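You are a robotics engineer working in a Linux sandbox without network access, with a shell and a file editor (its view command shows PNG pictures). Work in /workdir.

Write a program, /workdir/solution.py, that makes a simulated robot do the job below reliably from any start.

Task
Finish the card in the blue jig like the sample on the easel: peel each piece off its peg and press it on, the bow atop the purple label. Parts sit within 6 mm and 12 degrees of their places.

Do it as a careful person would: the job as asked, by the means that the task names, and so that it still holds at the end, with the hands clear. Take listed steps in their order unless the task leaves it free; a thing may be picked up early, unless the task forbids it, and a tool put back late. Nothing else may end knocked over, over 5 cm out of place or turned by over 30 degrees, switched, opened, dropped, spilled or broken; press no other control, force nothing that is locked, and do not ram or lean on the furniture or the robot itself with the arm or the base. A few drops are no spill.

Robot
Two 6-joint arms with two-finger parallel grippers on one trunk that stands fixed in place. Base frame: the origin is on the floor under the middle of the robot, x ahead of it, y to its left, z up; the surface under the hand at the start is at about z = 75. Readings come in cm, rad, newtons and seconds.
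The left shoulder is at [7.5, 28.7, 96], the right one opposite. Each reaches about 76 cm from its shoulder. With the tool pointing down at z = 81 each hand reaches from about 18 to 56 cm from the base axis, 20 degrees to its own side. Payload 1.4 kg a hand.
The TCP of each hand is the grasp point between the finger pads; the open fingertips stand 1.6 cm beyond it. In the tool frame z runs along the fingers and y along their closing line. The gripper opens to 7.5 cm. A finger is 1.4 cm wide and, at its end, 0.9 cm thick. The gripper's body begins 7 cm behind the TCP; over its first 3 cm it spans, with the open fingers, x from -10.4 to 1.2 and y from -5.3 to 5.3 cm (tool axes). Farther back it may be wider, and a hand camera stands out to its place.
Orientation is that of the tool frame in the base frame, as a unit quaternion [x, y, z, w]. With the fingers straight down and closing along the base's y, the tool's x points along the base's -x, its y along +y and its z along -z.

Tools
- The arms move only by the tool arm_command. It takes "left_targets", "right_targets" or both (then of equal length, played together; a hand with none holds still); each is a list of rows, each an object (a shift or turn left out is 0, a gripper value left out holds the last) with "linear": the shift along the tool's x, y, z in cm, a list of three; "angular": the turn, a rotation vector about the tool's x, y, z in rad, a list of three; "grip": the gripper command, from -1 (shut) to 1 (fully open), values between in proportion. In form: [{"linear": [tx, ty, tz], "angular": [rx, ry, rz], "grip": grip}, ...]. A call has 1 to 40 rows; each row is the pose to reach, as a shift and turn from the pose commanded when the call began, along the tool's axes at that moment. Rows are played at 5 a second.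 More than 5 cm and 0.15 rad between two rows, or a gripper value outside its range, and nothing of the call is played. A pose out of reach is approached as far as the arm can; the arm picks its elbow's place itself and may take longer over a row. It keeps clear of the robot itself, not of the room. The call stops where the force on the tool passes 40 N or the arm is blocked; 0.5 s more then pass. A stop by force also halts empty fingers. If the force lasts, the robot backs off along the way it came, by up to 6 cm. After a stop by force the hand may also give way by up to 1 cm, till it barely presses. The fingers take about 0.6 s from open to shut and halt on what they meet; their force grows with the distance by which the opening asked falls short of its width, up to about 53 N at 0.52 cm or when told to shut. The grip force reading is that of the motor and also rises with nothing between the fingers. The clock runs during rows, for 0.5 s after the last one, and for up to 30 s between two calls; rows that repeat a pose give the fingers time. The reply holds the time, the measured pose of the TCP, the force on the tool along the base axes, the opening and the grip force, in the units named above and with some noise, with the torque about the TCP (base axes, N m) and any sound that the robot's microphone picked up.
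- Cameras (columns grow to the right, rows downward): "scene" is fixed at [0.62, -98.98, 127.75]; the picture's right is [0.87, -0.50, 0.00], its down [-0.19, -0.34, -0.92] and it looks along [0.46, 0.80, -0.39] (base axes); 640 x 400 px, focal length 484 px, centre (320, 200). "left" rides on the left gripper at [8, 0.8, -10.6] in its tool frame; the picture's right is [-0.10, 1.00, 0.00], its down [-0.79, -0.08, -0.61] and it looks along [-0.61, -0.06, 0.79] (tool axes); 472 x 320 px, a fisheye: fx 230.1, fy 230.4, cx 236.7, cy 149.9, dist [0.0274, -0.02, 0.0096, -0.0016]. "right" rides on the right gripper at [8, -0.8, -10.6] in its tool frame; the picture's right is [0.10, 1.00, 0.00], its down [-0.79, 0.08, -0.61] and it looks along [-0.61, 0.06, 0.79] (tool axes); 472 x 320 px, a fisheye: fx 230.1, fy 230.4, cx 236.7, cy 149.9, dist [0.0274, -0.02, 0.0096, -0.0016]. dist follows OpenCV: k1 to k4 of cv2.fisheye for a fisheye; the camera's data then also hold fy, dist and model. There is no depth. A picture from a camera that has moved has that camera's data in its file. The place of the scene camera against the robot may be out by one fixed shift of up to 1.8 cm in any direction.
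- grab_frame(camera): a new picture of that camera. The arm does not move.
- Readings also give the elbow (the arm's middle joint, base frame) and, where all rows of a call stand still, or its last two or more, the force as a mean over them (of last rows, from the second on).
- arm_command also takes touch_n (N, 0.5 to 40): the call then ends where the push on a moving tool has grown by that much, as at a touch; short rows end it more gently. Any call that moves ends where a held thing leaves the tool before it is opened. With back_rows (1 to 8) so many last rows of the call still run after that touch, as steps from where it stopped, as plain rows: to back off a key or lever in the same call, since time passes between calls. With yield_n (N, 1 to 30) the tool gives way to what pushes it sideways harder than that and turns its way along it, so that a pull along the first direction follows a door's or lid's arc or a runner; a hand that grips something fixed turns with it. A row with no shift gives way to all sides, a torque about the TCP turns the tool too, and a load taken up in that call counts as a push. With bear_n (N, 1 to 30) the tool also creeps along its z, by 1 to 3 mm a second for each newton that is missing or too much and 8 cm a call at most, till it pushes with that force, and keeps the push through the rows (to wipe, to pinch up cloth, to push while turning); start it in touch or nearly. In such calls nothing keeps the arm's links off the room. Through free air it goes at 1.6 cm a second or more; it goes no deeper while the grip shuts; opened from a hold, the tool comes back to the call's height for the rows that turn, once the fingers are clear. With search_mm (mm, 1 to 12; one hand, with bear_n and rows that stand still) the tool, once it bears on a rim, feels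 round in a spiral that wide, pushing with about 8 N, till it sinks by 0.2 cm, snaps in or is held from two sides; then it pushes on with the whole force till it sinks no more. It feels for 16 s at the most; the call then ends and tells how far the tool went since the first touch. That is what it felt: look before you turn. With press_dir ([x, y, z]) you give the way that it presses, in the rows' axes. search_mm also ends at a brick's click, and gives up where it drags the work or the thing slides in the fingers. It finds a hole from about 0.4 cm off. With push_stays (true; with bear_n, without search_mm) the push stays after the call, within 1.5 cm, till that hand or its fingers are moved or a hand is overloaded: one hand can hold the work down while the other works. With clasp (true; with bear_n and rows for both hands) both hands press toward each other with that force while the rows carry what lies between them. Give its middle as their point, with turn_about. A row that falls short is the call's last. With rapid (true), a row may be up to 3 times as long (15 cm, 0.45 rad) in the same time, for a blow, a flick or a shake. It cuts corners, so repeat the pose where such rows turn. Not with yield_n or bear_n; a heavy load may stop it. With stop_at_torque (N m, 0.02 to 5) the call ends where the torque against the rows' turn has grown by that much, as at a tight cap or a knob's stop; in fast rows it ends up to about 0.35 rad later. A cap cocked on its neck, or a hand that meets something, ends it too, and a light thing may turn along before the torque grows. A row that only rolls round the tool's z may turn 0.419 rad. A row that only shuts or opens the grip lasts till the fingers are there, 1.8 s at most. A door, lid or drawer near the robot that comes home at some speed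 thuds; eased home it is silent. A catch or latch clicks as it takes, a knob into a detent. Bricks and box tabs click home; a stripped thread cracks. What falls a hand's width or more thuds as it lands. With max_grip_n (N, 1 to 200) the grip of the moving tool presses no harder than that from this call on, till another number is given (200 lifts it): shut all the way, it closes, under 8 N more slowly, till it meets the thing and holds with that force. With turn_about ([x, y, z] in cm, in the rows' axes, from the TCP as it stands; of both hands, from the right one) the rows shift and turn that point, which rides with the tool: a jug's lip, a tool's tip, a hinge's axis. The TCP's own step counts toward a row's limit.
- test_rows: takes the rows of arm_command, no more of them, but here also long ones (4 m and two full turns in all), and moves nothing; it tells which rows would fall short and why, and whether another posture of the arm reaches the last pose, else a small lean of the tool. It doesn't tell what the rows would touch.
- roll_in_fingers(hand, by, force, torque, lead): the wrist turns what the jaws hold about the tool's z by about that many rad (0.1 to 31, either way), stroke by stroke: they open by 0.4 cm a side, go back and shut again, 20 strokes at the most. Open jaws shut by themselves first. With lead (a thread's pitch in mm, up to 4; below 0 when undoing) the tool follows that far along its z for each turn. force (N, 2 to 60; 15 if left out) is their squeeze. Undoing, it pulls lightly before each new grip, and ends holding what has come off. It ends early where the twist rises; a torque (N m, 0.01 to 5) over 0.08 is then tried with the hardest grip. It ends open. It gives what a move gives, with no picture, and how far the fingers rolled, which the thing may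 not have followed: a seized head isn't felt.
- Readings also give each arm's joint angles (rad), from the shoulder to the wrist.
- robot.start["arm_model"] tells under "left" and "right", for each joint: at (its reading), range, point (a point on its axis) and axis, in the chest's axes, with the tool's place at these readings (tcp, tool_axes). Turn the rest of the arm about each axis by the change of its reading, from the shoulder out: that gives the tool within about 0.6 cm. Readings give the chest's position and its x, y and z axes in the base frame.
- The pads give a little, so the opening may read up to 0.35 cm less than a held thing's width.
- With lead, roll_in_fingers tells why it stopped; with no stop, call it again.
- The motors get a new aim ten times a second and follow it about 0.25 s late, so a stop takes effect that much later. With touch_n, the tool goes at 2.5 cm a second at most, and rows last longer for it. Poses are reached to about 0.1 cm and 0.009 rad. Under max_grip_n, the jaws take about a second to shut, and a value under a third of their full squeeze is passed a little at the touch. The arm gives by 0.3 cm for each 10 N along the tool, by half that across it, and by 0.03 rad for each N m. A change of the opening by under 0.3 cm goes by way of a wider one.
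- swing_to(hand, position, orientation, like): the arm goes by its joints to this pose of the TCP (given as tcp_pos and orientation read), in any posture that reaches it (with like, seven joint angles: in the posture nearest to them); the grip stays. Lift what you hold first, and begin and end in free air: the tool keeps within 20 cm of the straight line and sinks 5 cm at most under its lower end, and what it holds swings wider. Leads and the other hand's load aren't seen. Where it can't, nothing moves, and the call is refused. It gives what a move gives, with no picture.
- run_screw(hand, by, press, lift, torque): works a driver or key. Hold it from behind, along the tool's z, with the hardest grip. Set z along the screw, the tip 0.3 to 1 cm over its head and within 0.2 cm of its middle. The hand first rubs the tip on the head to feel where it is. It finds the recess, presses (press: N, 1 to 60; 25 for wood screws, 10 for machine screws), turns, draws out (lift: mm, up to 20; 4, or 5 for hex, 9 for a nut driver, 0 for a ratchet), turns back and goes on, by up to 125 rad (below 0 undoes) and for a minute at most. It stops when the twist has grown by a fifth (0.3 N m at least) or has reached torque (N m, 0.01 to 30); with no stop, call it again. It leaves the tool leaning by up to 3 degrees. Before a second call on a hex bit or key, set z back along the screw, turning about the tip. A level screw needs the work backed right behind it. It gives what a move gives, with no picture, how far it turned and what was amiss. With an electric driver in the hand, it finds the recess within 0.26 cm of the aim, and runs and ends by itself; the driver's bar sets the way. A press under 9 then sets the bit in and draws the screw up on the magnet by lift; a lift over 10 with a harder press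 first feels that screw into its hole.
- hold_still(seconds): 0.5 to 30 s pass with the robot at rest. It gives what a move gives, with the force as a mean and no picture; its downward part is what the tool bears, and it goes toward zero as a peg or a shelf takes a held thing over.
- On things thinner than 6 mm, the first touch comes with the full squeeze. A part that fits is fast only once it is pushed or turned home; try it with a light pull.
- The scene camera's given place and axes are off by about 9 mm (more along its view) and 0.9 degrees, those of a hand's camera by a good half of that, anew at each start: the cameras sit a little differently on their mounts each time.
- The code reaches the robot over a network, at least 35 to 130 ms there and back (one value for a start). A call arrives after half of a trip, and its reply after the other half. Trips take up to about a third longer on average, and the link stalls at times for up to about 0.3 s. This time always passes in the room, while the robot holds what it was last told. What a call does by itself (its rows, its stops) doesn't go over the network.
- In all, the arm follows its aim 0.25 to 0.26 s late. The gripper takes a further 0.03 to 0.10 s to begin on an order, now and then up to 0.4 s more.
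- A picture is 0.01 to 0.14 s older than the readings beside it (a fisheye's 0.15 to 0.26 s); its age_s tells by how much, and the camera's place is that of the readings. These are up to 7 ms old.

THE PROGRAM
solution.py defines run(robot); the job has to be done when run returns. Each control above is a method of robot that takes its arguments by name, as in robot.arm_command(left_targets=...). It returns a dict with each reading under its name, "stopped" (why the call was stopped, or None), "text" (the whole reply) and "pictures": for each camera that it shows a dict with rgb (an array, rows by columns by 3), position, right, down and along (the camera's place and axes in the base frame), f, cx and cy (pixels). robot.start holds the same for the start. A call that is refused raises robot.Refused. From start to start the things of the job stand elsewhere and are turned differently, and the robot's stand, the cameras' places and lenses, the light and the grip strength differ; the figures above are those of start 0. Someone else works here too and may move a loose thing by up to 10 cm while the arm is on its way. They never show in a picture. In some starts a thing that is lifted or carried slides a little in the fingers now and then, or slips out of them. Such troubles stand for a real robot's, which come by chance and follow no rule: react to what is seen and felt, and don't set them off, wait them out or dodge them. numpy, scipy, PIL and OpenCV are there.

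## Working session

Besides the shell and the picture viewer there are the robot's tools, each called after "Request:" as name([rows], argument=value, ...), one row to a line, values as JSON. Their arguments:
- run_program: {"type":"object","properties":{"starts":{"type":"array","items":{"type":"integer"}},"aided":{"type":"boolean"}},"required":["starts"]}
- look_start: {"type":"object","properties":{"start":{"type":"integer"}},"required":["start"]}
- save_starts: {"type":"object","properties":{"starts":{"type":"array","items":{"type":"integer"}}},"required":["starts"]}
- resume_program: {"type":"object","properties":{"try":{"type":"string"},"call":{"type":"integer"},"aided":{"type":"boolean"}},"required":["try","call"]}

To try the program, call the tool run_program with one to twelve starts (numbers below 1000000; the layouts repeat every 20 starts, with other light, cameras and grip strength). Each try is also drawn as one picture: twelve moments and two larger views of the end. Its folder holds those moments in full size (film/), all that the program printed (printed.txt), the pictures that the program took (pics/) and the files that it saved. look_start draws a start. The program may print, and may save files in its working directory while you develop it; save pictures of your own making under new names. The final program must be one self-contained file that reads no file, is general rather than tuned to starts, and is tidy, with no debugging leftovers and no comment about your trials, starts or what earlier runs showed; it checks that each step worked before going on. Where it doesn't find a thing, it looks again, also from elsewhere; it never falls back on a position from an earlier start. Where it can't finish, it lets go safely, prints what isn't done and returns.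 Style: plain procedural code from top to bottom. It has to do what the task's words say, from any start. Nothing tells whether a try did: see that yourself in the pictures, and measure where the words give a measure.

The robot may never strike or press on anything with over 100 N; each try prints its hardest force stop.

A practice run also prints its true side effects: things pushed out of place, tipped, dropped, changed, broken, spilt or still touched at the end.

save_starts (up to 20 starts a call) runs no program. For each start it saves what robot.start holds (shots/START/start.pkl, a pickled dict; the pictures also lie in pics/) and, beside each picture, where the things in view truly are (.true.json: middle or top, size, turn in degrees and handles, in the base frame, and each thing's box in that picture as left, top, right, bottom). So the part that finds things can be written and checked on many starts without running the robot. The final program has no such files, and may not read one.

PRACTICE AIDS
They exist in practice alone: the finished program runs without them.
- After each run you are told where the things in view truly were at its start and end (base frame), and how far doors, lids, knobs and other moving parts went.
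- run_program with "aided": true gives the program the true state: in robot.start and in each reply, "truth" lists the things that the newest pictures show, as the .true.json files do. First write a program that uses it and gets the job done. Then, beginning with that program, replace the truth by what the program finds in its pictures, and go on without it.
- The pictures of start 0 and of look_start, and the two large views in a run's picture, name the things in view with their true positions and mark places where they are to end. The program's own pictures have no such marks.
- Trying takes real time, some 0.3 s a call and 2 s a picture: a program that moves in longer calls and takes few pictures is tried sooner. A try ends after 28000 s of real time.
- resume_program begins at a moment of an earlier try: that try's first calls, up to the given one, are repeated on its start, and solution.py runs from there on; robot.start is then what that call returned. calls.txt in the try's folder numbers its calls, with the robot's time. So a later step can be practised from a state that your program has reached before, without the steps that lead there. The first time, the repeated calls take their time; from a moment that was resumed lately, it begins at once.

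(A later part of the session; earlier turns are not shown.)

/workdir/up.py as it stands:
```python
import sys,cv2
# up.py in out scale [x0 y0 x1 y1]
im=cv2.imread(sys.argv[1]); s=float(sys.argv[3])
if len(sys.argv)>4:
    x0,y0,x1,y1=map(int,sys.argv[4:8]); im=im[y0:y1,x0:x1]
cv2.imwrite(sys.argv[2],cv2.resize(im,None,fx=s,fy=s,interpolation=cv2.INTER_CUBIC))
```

View /workdir/v/a.png

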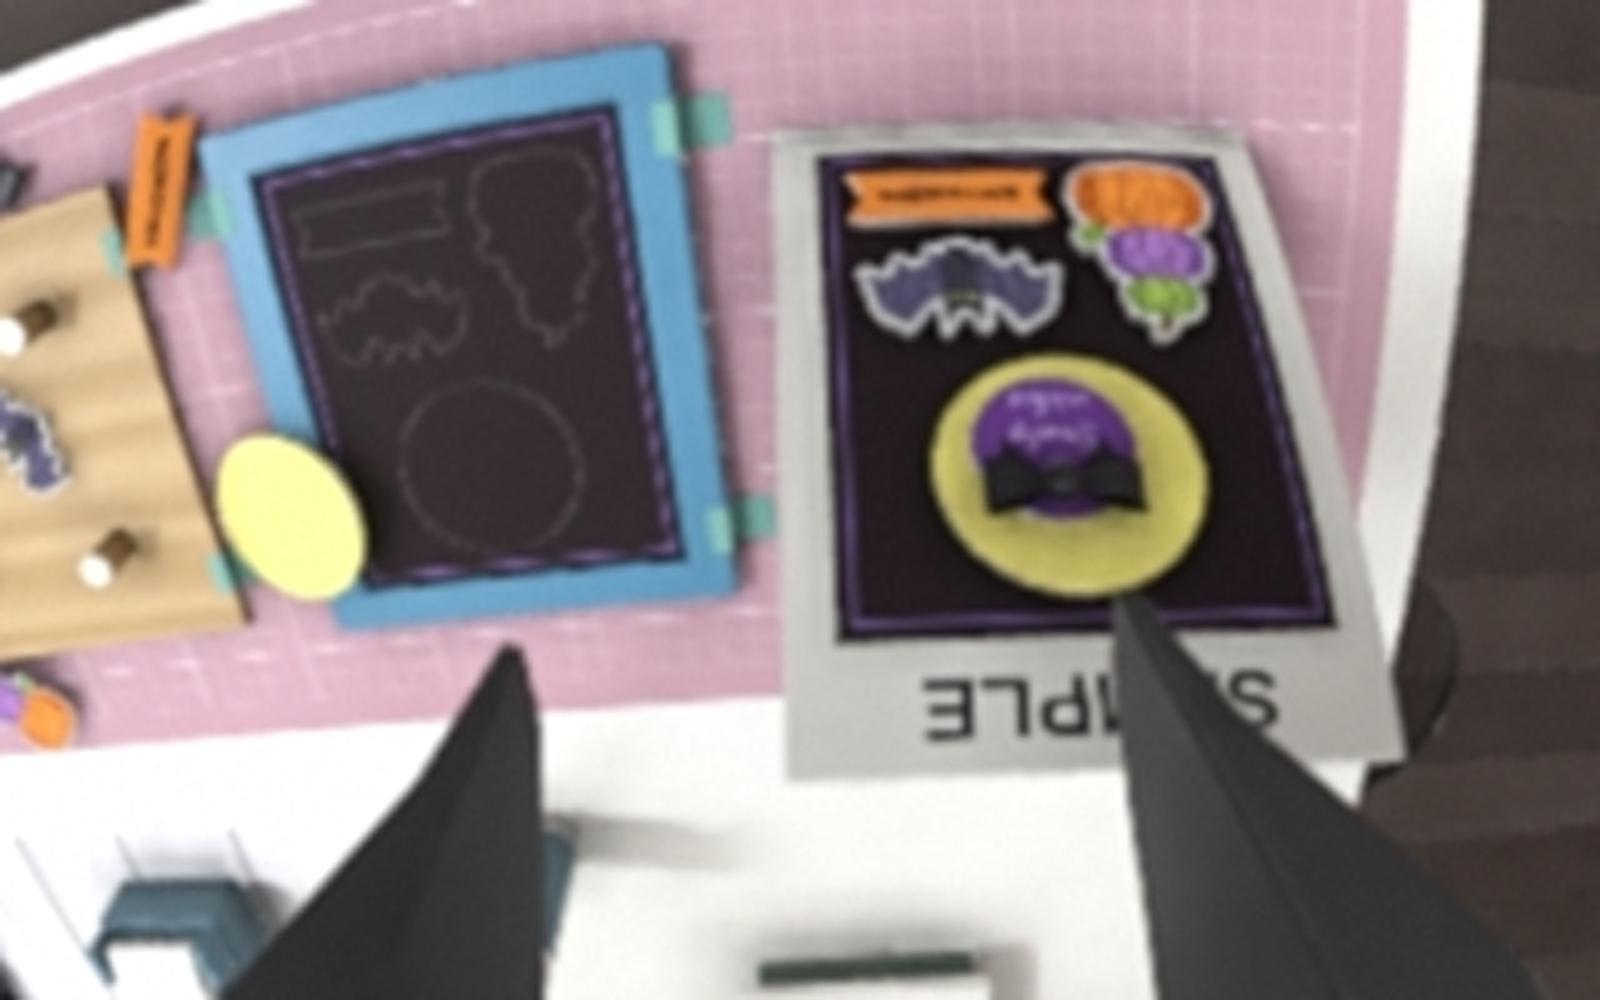

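```bash
cd /workdir; ls -R runs | head -30; python3 up.py runs/002_start9/pics/000_left.png v/a.png 3;  python3 up.py runs/002_start9/pics/000_scene.png v/b.png 2.2
```

```text
runs:
002_start9

runs/002_start9:
pics

runs/002_start9/pics:
000_left.json
000_left.png
000_right.json
000_right.png
000_scene.json
000_scene.png
```

View /workdir/v/a.png

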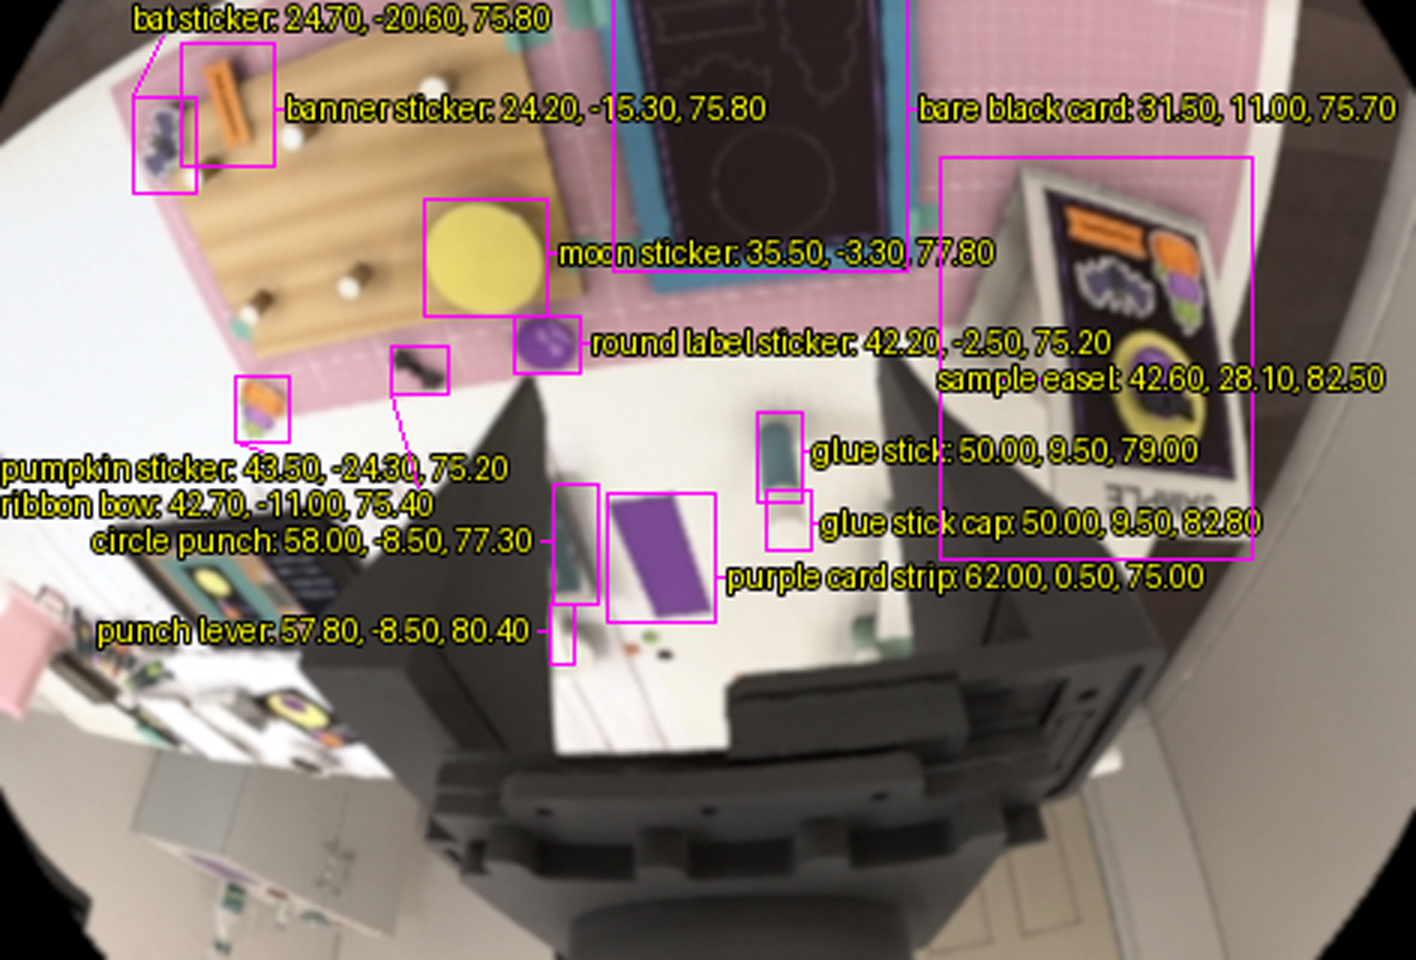

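View /workdir/v/b.png

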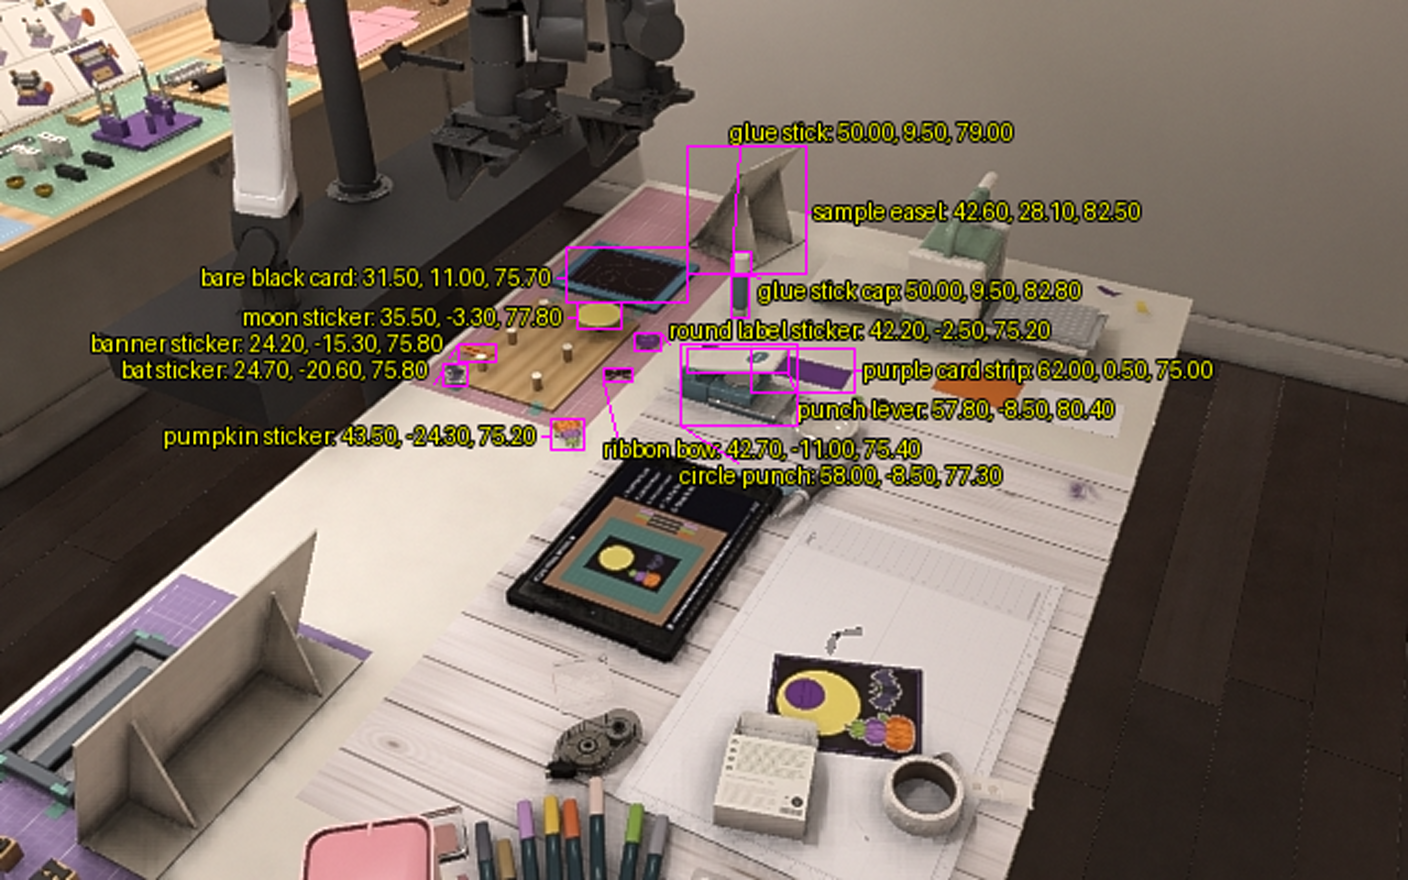

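```bash
cd /workdir; cat > solution.py <<'E'
import numpy as np, pickle, os, time, sys
from scipy.spatial.transform import Rotation as Rot

def run(robot):
    print(os.getcwd(), os.listdir('.'), sys.version, os.cpu_count())
    print(robot.start.keys())
    print(robot.start.get('arm_model'))
    print(robot.start.get('truth'))
    log=[robot.start]
    r=robot.arm_command(left_targets=[{"linear":[0,0,2]},{"linear":[-2,2,4]},{"linear":[-4,5,6]},{"linear":[-4,7,8]}])
    print(r['text']); print(r.keys(), r['pictures'].keys()); log.append(r)
    r=robot.grab_frame(camera='left'); print(r['text'], r.keys()); log.append(r)
    r=robot.arm_command(left_targets=[{"linear":[0,0,3]},{"linear":[0,0,6]},{"linear":[0,0,9]}])
    print(r['text']); log.append(r)
    r=robot.hold_still(seconds=1); print(r['text']); log.append(r)
    r=robot.grab_frame(camera='left'); log.append(r)
    r=robot.arm_command(left_targets=[{"linear":[0,0,3],"grip":0},{"linear":[0,0,6]}])
    print(r['text']); log.append(r)
    r=robot.grab_frame(camera='left'); log.append(r)
    r=robot.arm_command(left_targets=[{"grip":-1}]*4)
    print(r['text']); log.append(r)
    r=robot.grab_frame(camera='left'); log.append(r)
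    r=robot.test_rows(left_targets=[{"linear":[-25,-25,0]},{"linear":[-35,-35,0]}]); print(r)
    pickle.dump(log,open('log.pkl','wb'))
E
```

```text
(no output)
```

Request:
run_program(starts=[0], aided=true)

```text
start 0: the program ran to its end; ended at 8 s after 10 calls; force stops 0; side effects: none; picture: runs/003_start0/film.png
truly, at the start (base frame, cm): moon sticker middle [34.2, -12.7, 75.8], turned -134.0 degrees; round label sticker middle [37.0, 6.2, 75.2], turned -177.0 degrees; pumpkin sticker middle [23.4, -18.6, 75.2], turned -50.0 degrees; bat sticker middle [25.8, -5.7, 75.8], turned 173.0 degrees; banner sticker middle [28.9, 10.4, 76.0], turned -11.0 degrees; ribbon bow middle [40.5, -3.1, 75.4], turned 134.0 degrees; bare black card middle [26.5, 16.0, 75.7], turned -90.0 degrees; glue stick cap middle [45.0, 14.5, 82.8], turned 90.0 degrees; punch lever middle [52.8, -3.5, 80.4], turned to -0.0 degrees (shut 0.0, open 17.0); circle punch middle [53.0, -3.5, 77.3], turned 90.0 degrees; glue stick middle [45.0, 14.5, 79.0], turned 90.0 degrees; sample easel middle [39.2, 34.0, 82.5], turned -76.0 degrees; tablet middle [56.5, -32.4, 75.8], turned 90.0 degrees; purple card strip middle [57.0, 5.5, 75.0], turned 93.0 degrees; burnisher middle [63.0, -17.1, 75.2], turned 90.0 degrees; button dish middle [65.5, -6.0, 76.2], turned 90.0 degrees
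truly, at the end (base frame, cm): moon sticker middle [34.2, -12.7, 75.8], turned -134.0 degrees; round label sticker middle [37.0, 6.2, 75.2], turned -177.0 degrees; pumpkin sticker middle [23.4, -18.6, 75.2], turned -50.0 degrees; bat sticker middle [25.8, -5.7, 75.8], turned 173.0 degrees; banner sticker middle [28.9, 10.4, 76.0], turned -11.0 degrees; ribbon bow middle [40.5, -3.1, 75.4], turned 134.0 degrees; bare black card middle [26.5, 16.0, 75.7], turned -90.0 degrees; glue stick middle [45.0, 14.5, 79.0], turned 90.0 degrees; glue stick cap middle [45.0, 14.5, 82.8], turned 90.0 degrees; sample easel middle [39.2, 34.0, 82.5], turned -76.0 degrees; punch lever middle [52.8, -3.5, 80.4], turned to -0.0 degrees (shut 0.0, open 17.0); circle punch middle [53.0, -3.5, 77.3], turned 90.0 degrees; purple card strip middle [57.0, 5.5, 75.0], turned 93.0 degrees; tablet power key middle [53.0, -18.7, 75.8], slid to -0.0 (shut 0.0, open 0.2); tablet middle [56.5, -32.4, 75.8], turned 90.0 degrees; burnisher middle [63.0, -17.1, 75.2], turned 90.0 degrees
truly, parts that move: punch lever turns from 0 (shut) to 17 (open) degrees: -0 at the start, -0 to -0 on the way, -0 at the end; tablet power key slides from 0 (shut) to 2 (open) mm: -0 at the start, -0 to -0 on the way, -0 at the end
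is posture; short by 13.1 cm and 0.0 rad; no clear posture reaches the last pose from here)", 'left hand would fall short': "row 1, 2 (row 1: the arm can't take that pose from this posture; short by 13.1 cm and 0.0 rad; no clear posture reaches the last pose from here)", 'truth': [{'name': 'moon sticker', 'centre': [34.2, -12.7, 75.8], 'size': [5.9, 5.9, 0.4], 'yaw': -134.0, 'tilt': 0, 'foot_top_z': [75.6, 76.0]}, {'name': 'round label sticker', 'centre': [37.0, 6.2, 75.2], 'size': [3.6, 3.6, 0.4], 'yaw': -177.0, 'tilt': 0, 'foot_top_z': [75.0, 75.4]}, {'name': 'pumpkin sticker', 'centre': [23.4, -18.6, 75.2], 'size': [3.8, 5.9, 0.4], 'yaw': -50.0, 'tilt': 0, 'foot_top_z': [75.0, 75.4]}, {'name': 'bat sticker', 'centre': [25.8, -5.7, 75.8], 'size': [4.8, 2.8, 0.4], 'yaw': 173.0, 'tilt': 0, 'foot_top_z': [75.6, 76.0]}, {'name': 'banner sticker', 'centre': [28.9, 10.4, 76.0], 'size': [5.0, 1.6, 0.4], 'yaw': -11.0, 'tilt': 0, 'foot_top_z': [75.8, 76.2]}, {'name': 'ribbon bow', 'centre': [40.5, -3.1, 75.4], 'size': [3.4, 2.0, 0.8], 'yaw': 134.0, 'tilt': 0, 'foot_top_z': [75.0, 75.8]}, {'name': 'bare black card', 'centre': [26.5, 16.0, 75.7], 'size': [10.8, 14.0, 0.2], 'yaw': -90.0, 'tilt': 0, 'foot_top_z': [75.6, 75.8]}, {'name': 'glue stick', 'centre': [45.0, 14.5, 79.0], 'size': [2.2, 2.2, 8.1], 'yaw': 90.0, 'tilt': 0, 'foot_top_z': [75.0, 83.1]}, {'name': 'glue stick cap', 'centre': [45.0, 14.5, 82.8], 'size': [2.2, 2.2, 2.4], 'yaw': 90.0, 'tilt': 0, 'foot_top_z': [81.6, 84.0]}, {'name': 'sample easel', 'centre': [39.2, 34.0, 82.5], 'size': [13.0, 12.2, 14.9], 'yaw': -76.0, 'tilt': 0, 'foot_top_z': [75.0, 89.9]}, {'name': 'punch lever', 'centre': [52.8, -3.5, 80.4], 'moves': 'turns', 'axis': [0.0, 1.0, 0.0], 'pivot': [47.8, -3.5, 79.0], 'now': -0.0, 'shut_open': [0.0, 17.0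]}, {'name': 'circle punch', 'centre': [53.0, -3.5, 77.3], 'size': [6.6, 13.0, 4.6], 'yaw': 90.0, 'tilt': 0, 'foot_top_z': [75.0, 79.6]}, {'name': 'purple card strip', 'centre': [57.0, 5.5, 75.0], 'size': [4.8, 14.0, 0.0], 'yaw': 93.0, 'tilt': 0, 'foot_top_z': [75.0, 75.0]}, {'name': 'tablet power key', 'centre': [53.0, -18.7, 75.8], 'moves': 'slides', 'axis': [0.0, -1.0, 0.0], 'now': -0.0, 'shut_open': [0.0, 0.2]}, {'name': 'tablet', 'centre': [56.5, -32.4, 75.8], 'size': [27.3, 18.4, 1.6], 'yaw': 90.0, 'tilt': 0, 'foot_top_z': [75.0, 76.6]}, {'name': 'burnisher', 'centre': [63.0, -17.1, 75.2], 'size': [3.6, 8.9, 0.5], 'yaw': 90.0, 'tilt': 0, 'foot_top_z': [75.0, 75.5]}], 'pictures': {}}
```

```bash
cd /workdir/runs/003_start0; ls -R . | head -60; cat calls.txt; cut -c1-2500 printed.txt | grep -v "moon sticker" | head -90
```

```text
.:
calls.txt
film
film.png
log.pkl
pics
printed.txt
solution.py

./film:
00_0s.png
01_0s.png
02_0s.png
03_5s.png
04_5s.png
05_5s.png
06_5s.png
07_5s.png
08_5s.png
09_8s.png
10_8s.png
11_8s.png

./pics:
000_left.json
000_left.png
000_right.json
000_right.png
000_scene.json
000_scene.png
002_left.json
002_left.png
005_left.json
005_left.png
008_left.json
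008_left.png
010_left.json
010_left.png
1 1.4 s arm_command
2 1.5 s grab_frame
3 2.7 s arm_command
4 4.2 s hold_still
5 4.3 s grab_frame
6 5.3 s arm_command
7 5.4 s grab_frame
8 7.4 s arm_command
9 7.5 s grab_frame
10 7.5 s test_rows
/workdir/runs/003_start0 ['.link', 'solution.py', 'printed.txt', 'pics'] 3.13.15 (main, Aug  5 2026, 12:25:43) [GCC 15.3.0] 2
dict_keys(['stopped', 'text', 't', 'left_tcp_pos', 'left_orientation', 'left_contact_force', 'left_ft_torque', 'left_finger_gap', 'left_gripper_force', 'left_joint angles', 'left_elbow', 'right_tcp_pos', 'right_orientation', 'right_contact_force', 'right_ft_torque', 'right_finger_gap', 'right_gripper_force', 'right_joint angles', 'right_elbow', 'chest position', 'chest axes', 'truth', 'pictures', 'arm_model'])
{'left': {'at': [0.71908, 0.2056, 0.0, 1.44164, 1.50098, 1.5687, 0.71628], 'range': [[-2.58309, 3.01942], [-1.53589, 2.05949], [0.0, 0.0], [0.03491, 3.05433], [-1.53589, 1.53589], [0.03491, 3.10669], [-2.05949, 2.05949]], 'point': [[6.0, 30.0, -4.09], [7.5, 28.68, 0.0], [7.5, 28.68, 0.0], [11.56, 25.13, 25.84], [30.28, 8.74, 29.96], [33.22, 6.17, 22.53], [30.22, 8.78, 19.03]], 'axis': [[0.0, 0.0, -1.0], [0.6587, 0.7524, 0.0], [0.0, 0.0, 0.0], [0.6587, 0.7524, 0.0], [0.6587, 0.7524, 0.0], [0.7523, -0.6587, -0.0066], [0.0063, -0.0027, 1.0]], 'slides': [False, False, False, False, False, False, False], 'tcp': [25.74, 8.83, 5.95], 'tool_axes': [[-1.0, 0.0029, 0.0063], [0.0029, 1.0, 0.0027], [-0.0063, 0.0027, -1.0]]}, 'right': {'at': [0.53686, 0.26669, 0.0, 1.57254, 1.29783, 1.56591, 0.53634], 'range': [[-2.58309, 3.01942], [-1.53589, 2.05949], [0.0, 0.0], [0.03491, 3.05433], [-1.53589, 1.53589], [0.03491, 3.10669], [-2.05949, 2.05949]], 'point': [[6.0, -30.0, -4.09], [7.72, -28.98, 0.0], [7.72, -28.98, 0.0], [13.7,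 -25.42, 25.47], [35.36, -12.52, 24.76], [38.79, -10.49, 17.37], [35.4, -12.49, 13.83]], 'axis': [[0.0, 0.0, 1.0], [-0.5114, 0.8594, 0.0], [0.0, 0.0, 0.0], [-0.5114, 0.8594, 0.0], [-0.5114, 0.8594, 0.0], [-0.8593, -0.5114, -0.0046], [0.0014, 0.0065, -1.0]], 'slides': [False, False, False, False, False, False, False], 'tcp': [31.02, -12.4, 0.72], 'tool_axes': [[-1.0, -0.0004, -0.0014], [-0.0004, 1.0, 0.0065], [0.0014, 0.0065, -1.0]]}}
t: 1.4
left_tcp_pos: [29.67, 15.9, 94.1]
left_orientation: [0.0, 1.0, 0.002, -0.003]
left_contact_force: [4.3, -1.8, 1.3]
left_ft_torque: [0.04, 0.01, 0.07]
left_finger_gap: 7.5
left_gripper_force: 0.2
left_joint angles: [0.466, 0.183, 0.0, 1.787, 1.182, 1.573, 0.466]
left_elbow: [12.06, 27.02, 122.26]
right_tcp_pos: [31.03, -12.35, 96.79]
right_orientation: [0.0, 1.0, 0.005, 0.001]
right_contact_force: [-0.2, -0.7, 0.6]
right_ft_torque: [-0.01, -0.03, -0.01]
right_finger_gap: 7.5
right_gripper_force: 0.0
right_joint angles: [0.538, 0.267, 0.0, 1.573, 1.299, 1.566, 0.536]
right_elbow: [13.7, -25.6, 121.27]
left joints allow a turn about the tool's z of: [2.618, -1.571]
chest position: [0.02, -0.0, 96.0]
chest axes: [[1.0, 0.0, 0.0], [0.0, 1.0, 0.0], [0.0, 0.0, 1.0]]
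dict_keys(['stopped', 'text', 't', 'left_tcp_pos', 'left_orientation', 'left_contact_force', 'left_ft_torque', 'left_finger_gap', 'left_gripper_force', 'left_joint angles', 'left_elbow', 'right_tcp_pos', 'right_orientation', 'right_contact_force', 'right_ft_torque', 'right_finger_gap', 'right_gripper_force', 'right_joint angles', 'right_elbow', "left joints allow a turn about the tool's z of", 'chest position', 'chest axes', 'truth', 'pictures']) dict_keys([])
taken dict_keys(['stopped', 'text', 'taken', 'truth', 'pictures'])
t: 2.7
left_tcp_pos: [29.7, 15.93, 85.06]
left_orientation: [0.001, 1.0, 0.002, -0.003]
left_contact_force: [-0.5, 0.0, 2.1]
left_ft_torque: [0.03, 0.06, -0.01]
left_finger_gap: 7.5
left_gripper_force: 0.1
left_joint angles: [0.469, 0.29, 0.0, 2.028, 0.829, 1.573, 0.468]
left_elbow: [14.36, 26.02, 121.29]
right_tcp_pos: [31.03, -12.35, 96.79]
right_orientation: [0.0, 1.0, 0.005, 0.001]
right_contact_force: [-0.7, -0.3, -0.1]
right_ft_torque: [-0.01, -0.01, -0.01]
right_finger_gap: 7.5
right_gripper_force: 0.1
right_joint angles: [0.538, 0.267, 0.0, 1.573, 1.299, 1.566, 0.536]
right_elbow: [13.7, -25.6, 121.27]
left joints allow a turn about the tool's z of: [2.618, -1.571]
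chest position: [0.02, -0.0, 96.0]
chest axes: [[1.0, 0.0, 0.0], [0.0, 1.0, 0.0], [0.0, 0.0, 1.0]]
t: 4.2
left_tcp_pos: [29.69, 15.94, 85.06]
left_orientation: [0.001, 1.0, 0.003, -0.003]
left_contact_force: [0.0, -0.1, 1.2]
left_mean force: [0.04, -0.41, 1.44]
left_ft_torque: [0.02, 0.0, -0.01]
left_finger_gap: 7.5
left_gripper_force: 0.2
left_joint angles: [0.468, 0.29, 0.0, 2.03, 0.829, 1.573, 0.466]
left_elbow: [14.36, 26.02, 121.29]
right_tcp_pos: [31.03, -12.35, 96.79]
right_orientation: [0.0, 1.0, 0.005, 0.001]
right_contact_force: [-0.7, 0.0, -0.1]
right_mean force: [-0.08, -0.12, 0.36]
right_ft_torque: [-0.02, -0.04, 0.02]
right_finger_gap: 7.5
right_gripper_force: 0.1
right_joint angles: [0.538, 0.267, 0.0, 1.573, 1.299, 1.566, 0.536]
right_elbow: [13.7, -25.6, 121.27]
chest position: [0.02, -0.0, 96.0]
chest axes: [[1.0, 0.0, 0.0], [0.0, 1.0, 0.0], [0.0, 0.0, 1.0]]
t: 5.3
left_tcp_pos: [29.6, 15.86, 79.06]
left_orientation: [0.0, 1.0, 0.002, -0.002]
left_contact_force: [-3.6, 0.7, 2.2]
left_ft_torque: [0.02, 0.07, -0.02]
left_finger_gap: 3.82
left_gripper_force: 0.1
left_joint angles: [0.469, 0.424, 0.0, 2.128, 0.597, 1.573, 0.469]
left_elbow: [17.15, 24.27, 120.09]
right_tcp_pos: [31.03, -12.36, 96.79]
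right_orientation: [0.0, 1.0, 0.005, 0.001]
right_contact_force: [-0.5, 0.1, -1.1]
right_ft_torque: [0.01, 0.02, -0.02]
right_finger_gap: 7.5
right_gripper_force: 0.1
right_joint angles: [0.538, 0.267, 0.0, 1.573, 1.299, 1.566, 0.536]
right_elbow: [13.7, -25.6, 121.27]
left joints allow a turn about the tool's z of: [2.618, -1.571]
chest position: [0.02, -0.0, 96.0]
chest axes: [[1.0, 0.0, 0.0], [0.0, 1.0, 0.0], [0.0, 0.0, 1.0]]
t: 7.4
left_tcp_pos: [29.59, 15.87, 79.04]
left_orientation: [0.0, 1.0, 0.003, -0.003]
left_contact_force: [-0.6, 0.5, 0.5]
```

```bash
cd /workdir; cat > mont.py <<'E'
import sys,cv2,numpy as np
# mont.py out scale cols files...
out=sys.argv[1]; s=float(sys.argv[2]); c=int(sys.argv[3])
ims=[]
for f in sys.argv[4:]:
    im=cv2.resize(cv2.imread(f),None,fx=s,fy=s,interpolation=cv2.INTER_CUBIC)
    cv2.putText(im,f.split('/')[-1][:-4],(3,im.shape[0]-6),0,0.5,(0,255,255),1); ims.append(im)
H=max(i.shape[0] for i in ims); W=max(i.shape[1] for i in ims)
ims=[cv2.copyMakeBorder(i,0,H-i.shape[0],0,W-i.shape[1],0) for i in ims]
while len(ims)%c: ims.append(ims[0]*0)
cv2.imwrite(out,np.vstack([np.hstack(ims[i:i+c]) for i in range(0,len(ims),c)]))
E
python3 mont.py v/a.png 1.7 2 runs/003_start0/pics/0{02,05,08,10}_left.png
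```

```text
(no output)
```

View /workdir/v/a.png

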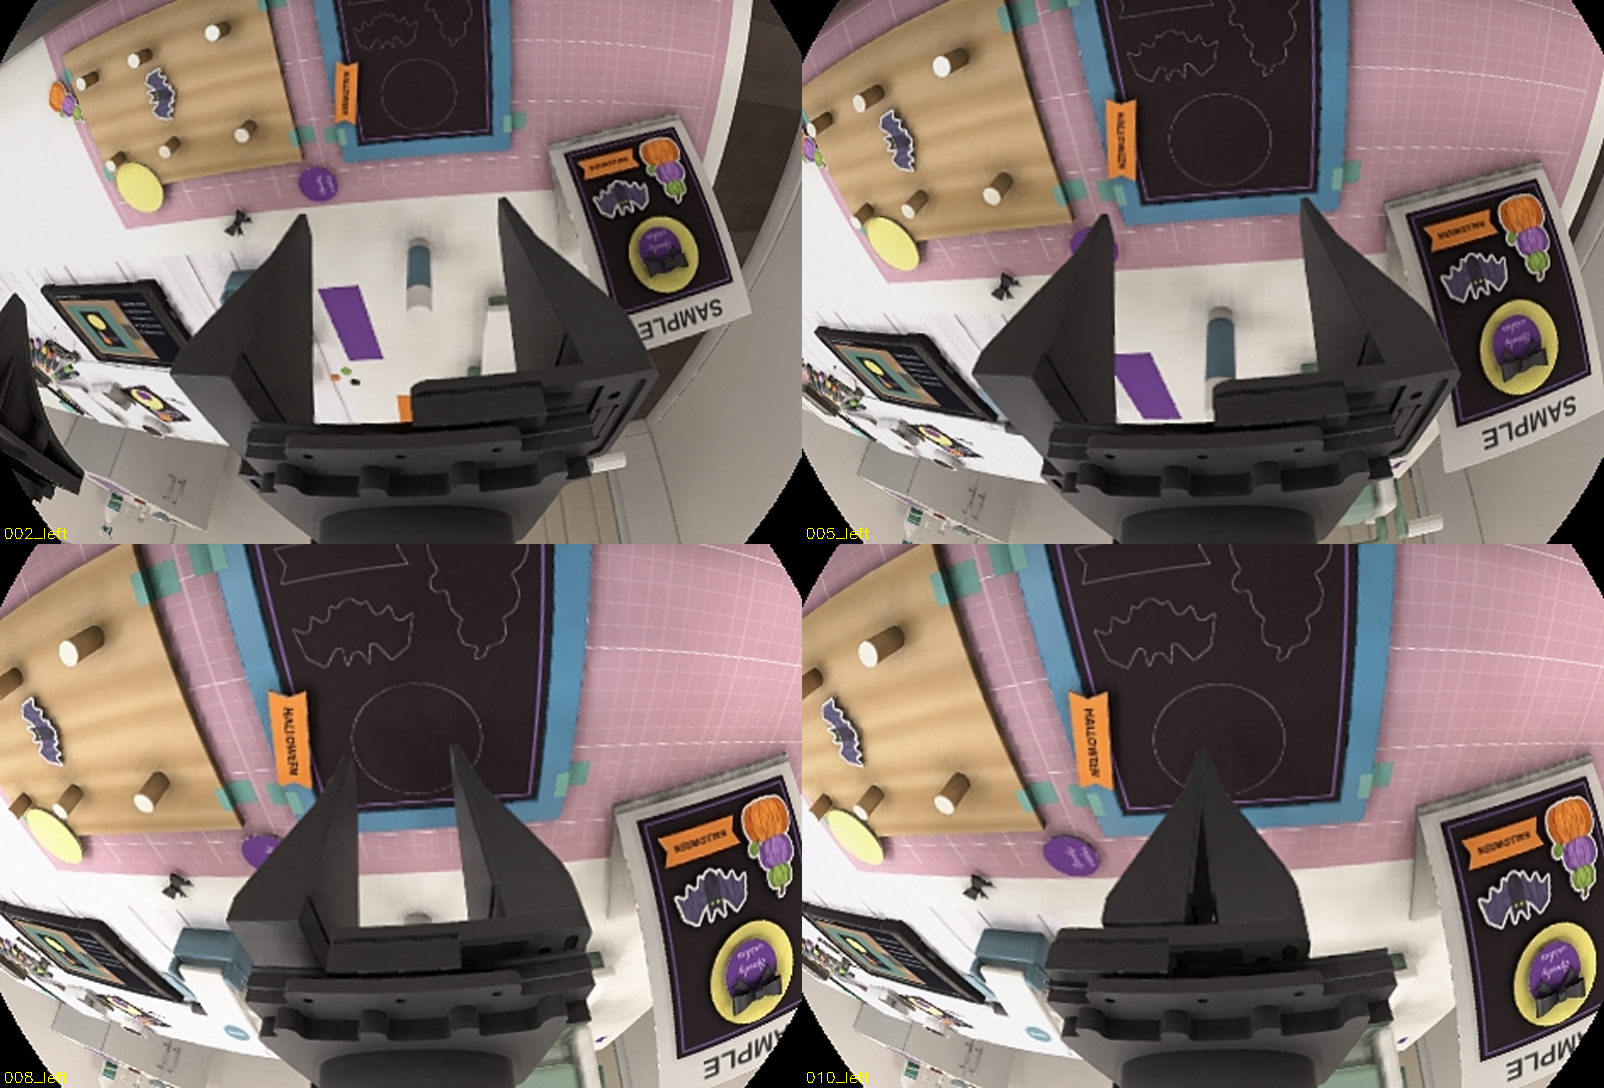

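View /workdir/runs/003_start0/film.png

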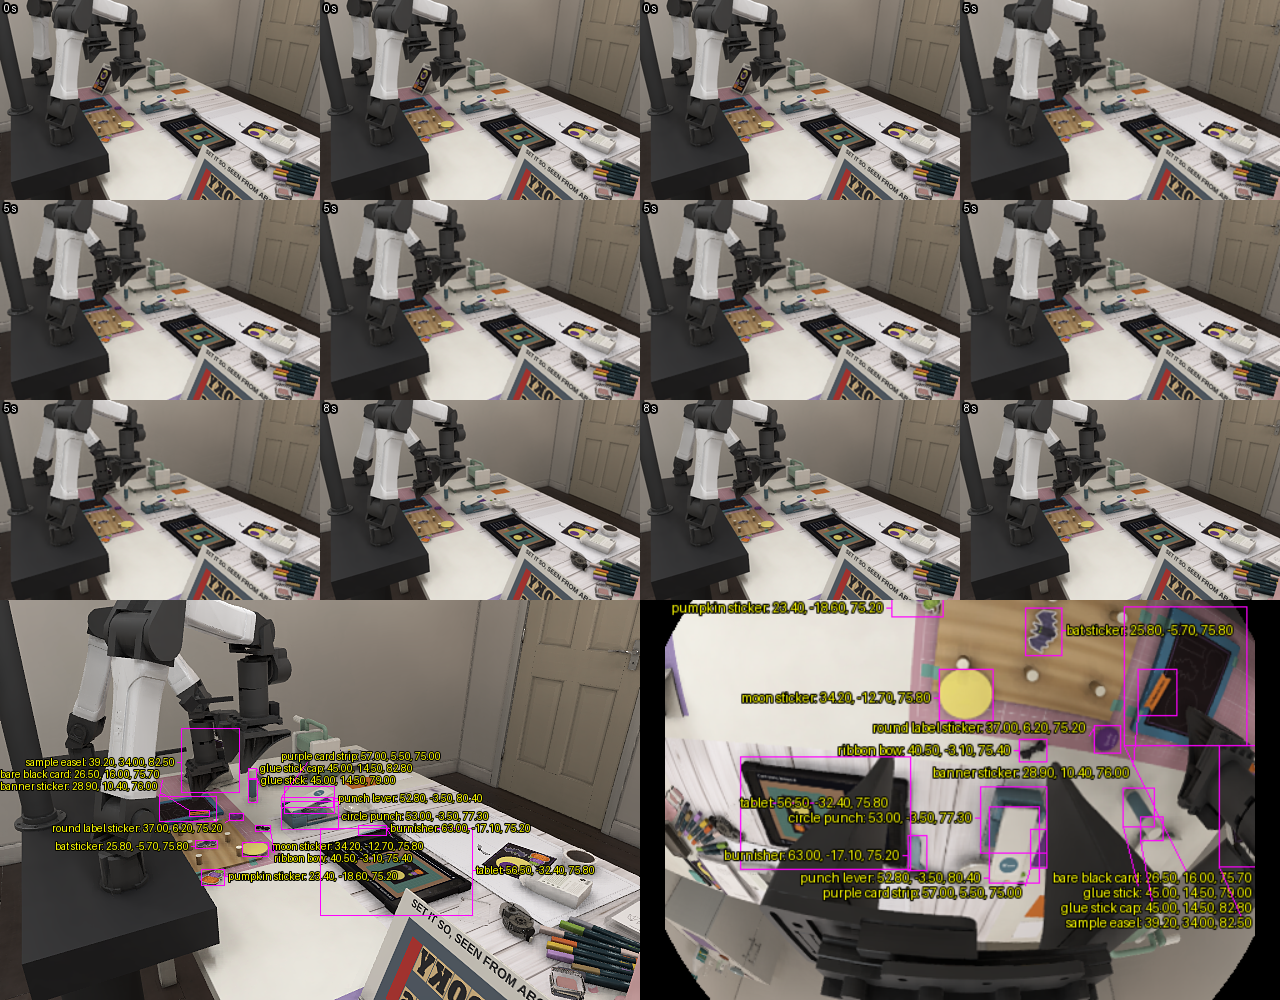

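```bash
cd /workdir; cat > dev.py <<'E'
import numpy as np, pickle, cv2
from scipy.spatial.transform import Rotation as Rot

def pose(R,p):
    T=np.eye(4); T[:3,:3]=R; T[:3,3]=p; return T
def inv(T): return pose(T[:3,:3].T,-T[:3,:3].T@T[:3,3])
def rv(v): return Rot.from_rotvec(v).as_matrix()
def down(yaw=0,tilt=0,side=0):
    return rv([0,0,np.radians(yaw)])@np.diag([-1.,1,-1])@rv([0,-np.radians(tilt),0])@rv([np.radians(side),0,0])
def read(r,h): return pose(Rot.from_quat(r[h+'_orientation']).as_matrix(),r[h+'_tcp_pos'])
def fk(m,q):
    T=np.eye(4)
    for a,p,q0,qq in zip(m['axis'],m['point'],m['at'],q):
        R=rv(np.array(a)*(qq-q0)); T=T@pose(R,np.array(p)-R@np.array(p))
    T=T@pose(np.array(m['tool_axes']).T,m['tcp']); T[2,3]+=96; return T
class Bot:
    def __init__(s,robot):
        s.r=robot; s.last=robot.start; s.log=[]; s.n=0; s.truth={}
        s.upd(robot.start)
    def upd(s,r):
        for t in r.get('truth') or []: s.truth[t['name']]=t
        if 't' in r: s.last=r
    def T(s,h): return read(s.last,h)
    def cmd(s,**k):
        r=s.r.arm_command(**k); s.upd(r); s.n+=1
        if r['stopped']: print('  stopped:',r['stopped'])
        return r
    def move(s,h,T,grip=None,step=3.,hold=1,**k):
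        A=s.T(h); D=inv(A)@T; v=Rot.from_matrix(D[:3,:3]).as_rotvec()
        n=int(max(1,np.ceil(np.linalg.norm(D[:3,3])/step),np.ceil(np.linalg.norm(v)/0.14)))
        n=min(n,40-hold)
        rows=[{'linear':(D[:3,3]*min(1,i/n)).tolist(),'angular':(v*min(1,i/n)).tolist()} for i in range(1,n+1+hold)]
        if grip is not None: rows[0]['grip']=grip
        return s.cmd(**{h+'_targets':rows},**k)
    def grip(s,h,g,**k): return s.cmd(**{h+'_targets':[{'grip':g}]*2},**k)
    def snap(s,h,tag=''):
        r=s.r.grab_frame(camera=h); s.upd(r); s.n+=1
        p=dict(r['pictures'][h]); p.update(hand=h,tag=tag,call=s.n,truth=dict(s.truth))
        if h!='scene': p.update(T=s.T(h),q=s.last[h+'_joint angles'],gap=s.last[h+'_finger_gap'])
        s.log.append(p); return p
    def save(s): pickle.dump((s.r.start,s.log),open('log.pkl','wb'))
    def show(s,h,tag=''):
        r=s.last; print(tag,r['t'],h,r[h+'_tcp_pos'],'F',r[h+'_contact_force'],r.get(h+'_mean force',''),'gap',r[h+'_finger_gap'],r[h+'_gripper_force'],r['stopped'] or '')
E
cat > solution.py <<'E'
import sys; sys.path.insert(0,'/workdir')
from dev import *
def run(robot):
    b=Bot(robot); c=np.array(b.truth['bare black card']['centre']); c[2]=75
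    rng=np.random.default_rng(1)
    b.move('right',pose(down(0),[28,-38,97]))
    def go(h,dx,dy,z,yaw,tilt=0):
        T=pose(down(yaw,tilt),c+[dx,dy,z]); b.move(h,T,hold=2); b.snap(h)
        E=inv(T)@b.T(h); print(h,dx,dy,z,yaw,tilt,np.round(E[:3,3],2),np.round(np.degrees(Rot.from_matrix(E[:3,:3]).as_rotvec()),1),b.last[h+'_joint angles'])
    for a in [(0,0,20,0,0),(4,-6,20,-30,0),(2,-14,20,-30,10),(2,-14,12,-60,0),(0,-2,12,0,0),(0,-2,6,0,0),(3,-2,5,-45,0),(0,-3,5,45,0),(-3,-3,5,0,0),(2,-3,8,-90,0),(0,-10,8,-120,0),(0,-10,6,-30,20),(4,-20,6,-45,15),(8,-14,6,-45,0),(0,-1,12,0,-20),(0,-1,7,0,-20),(0,0,20,0,0)]:
        go('left',*a)
    b.move('left',pose(down(0),[22,36,99]))
    for a in [(0,-24,20,0,0),(3,-15,20,30,0),(0,-6,18,45,15),(0,-15,12,0,0),(4,-20,6,60,0),(4,-24,6,120,0),(8,-24,6,0,0),(-3,-28,6,20,0),(0,-12,6,-40,0),(0,-4,6,45,15),(6,-10,6,30,20),(0,-24,20,0,0)]:
        go('right',*a)
    b.save()
E
```

```text
(no output)
```

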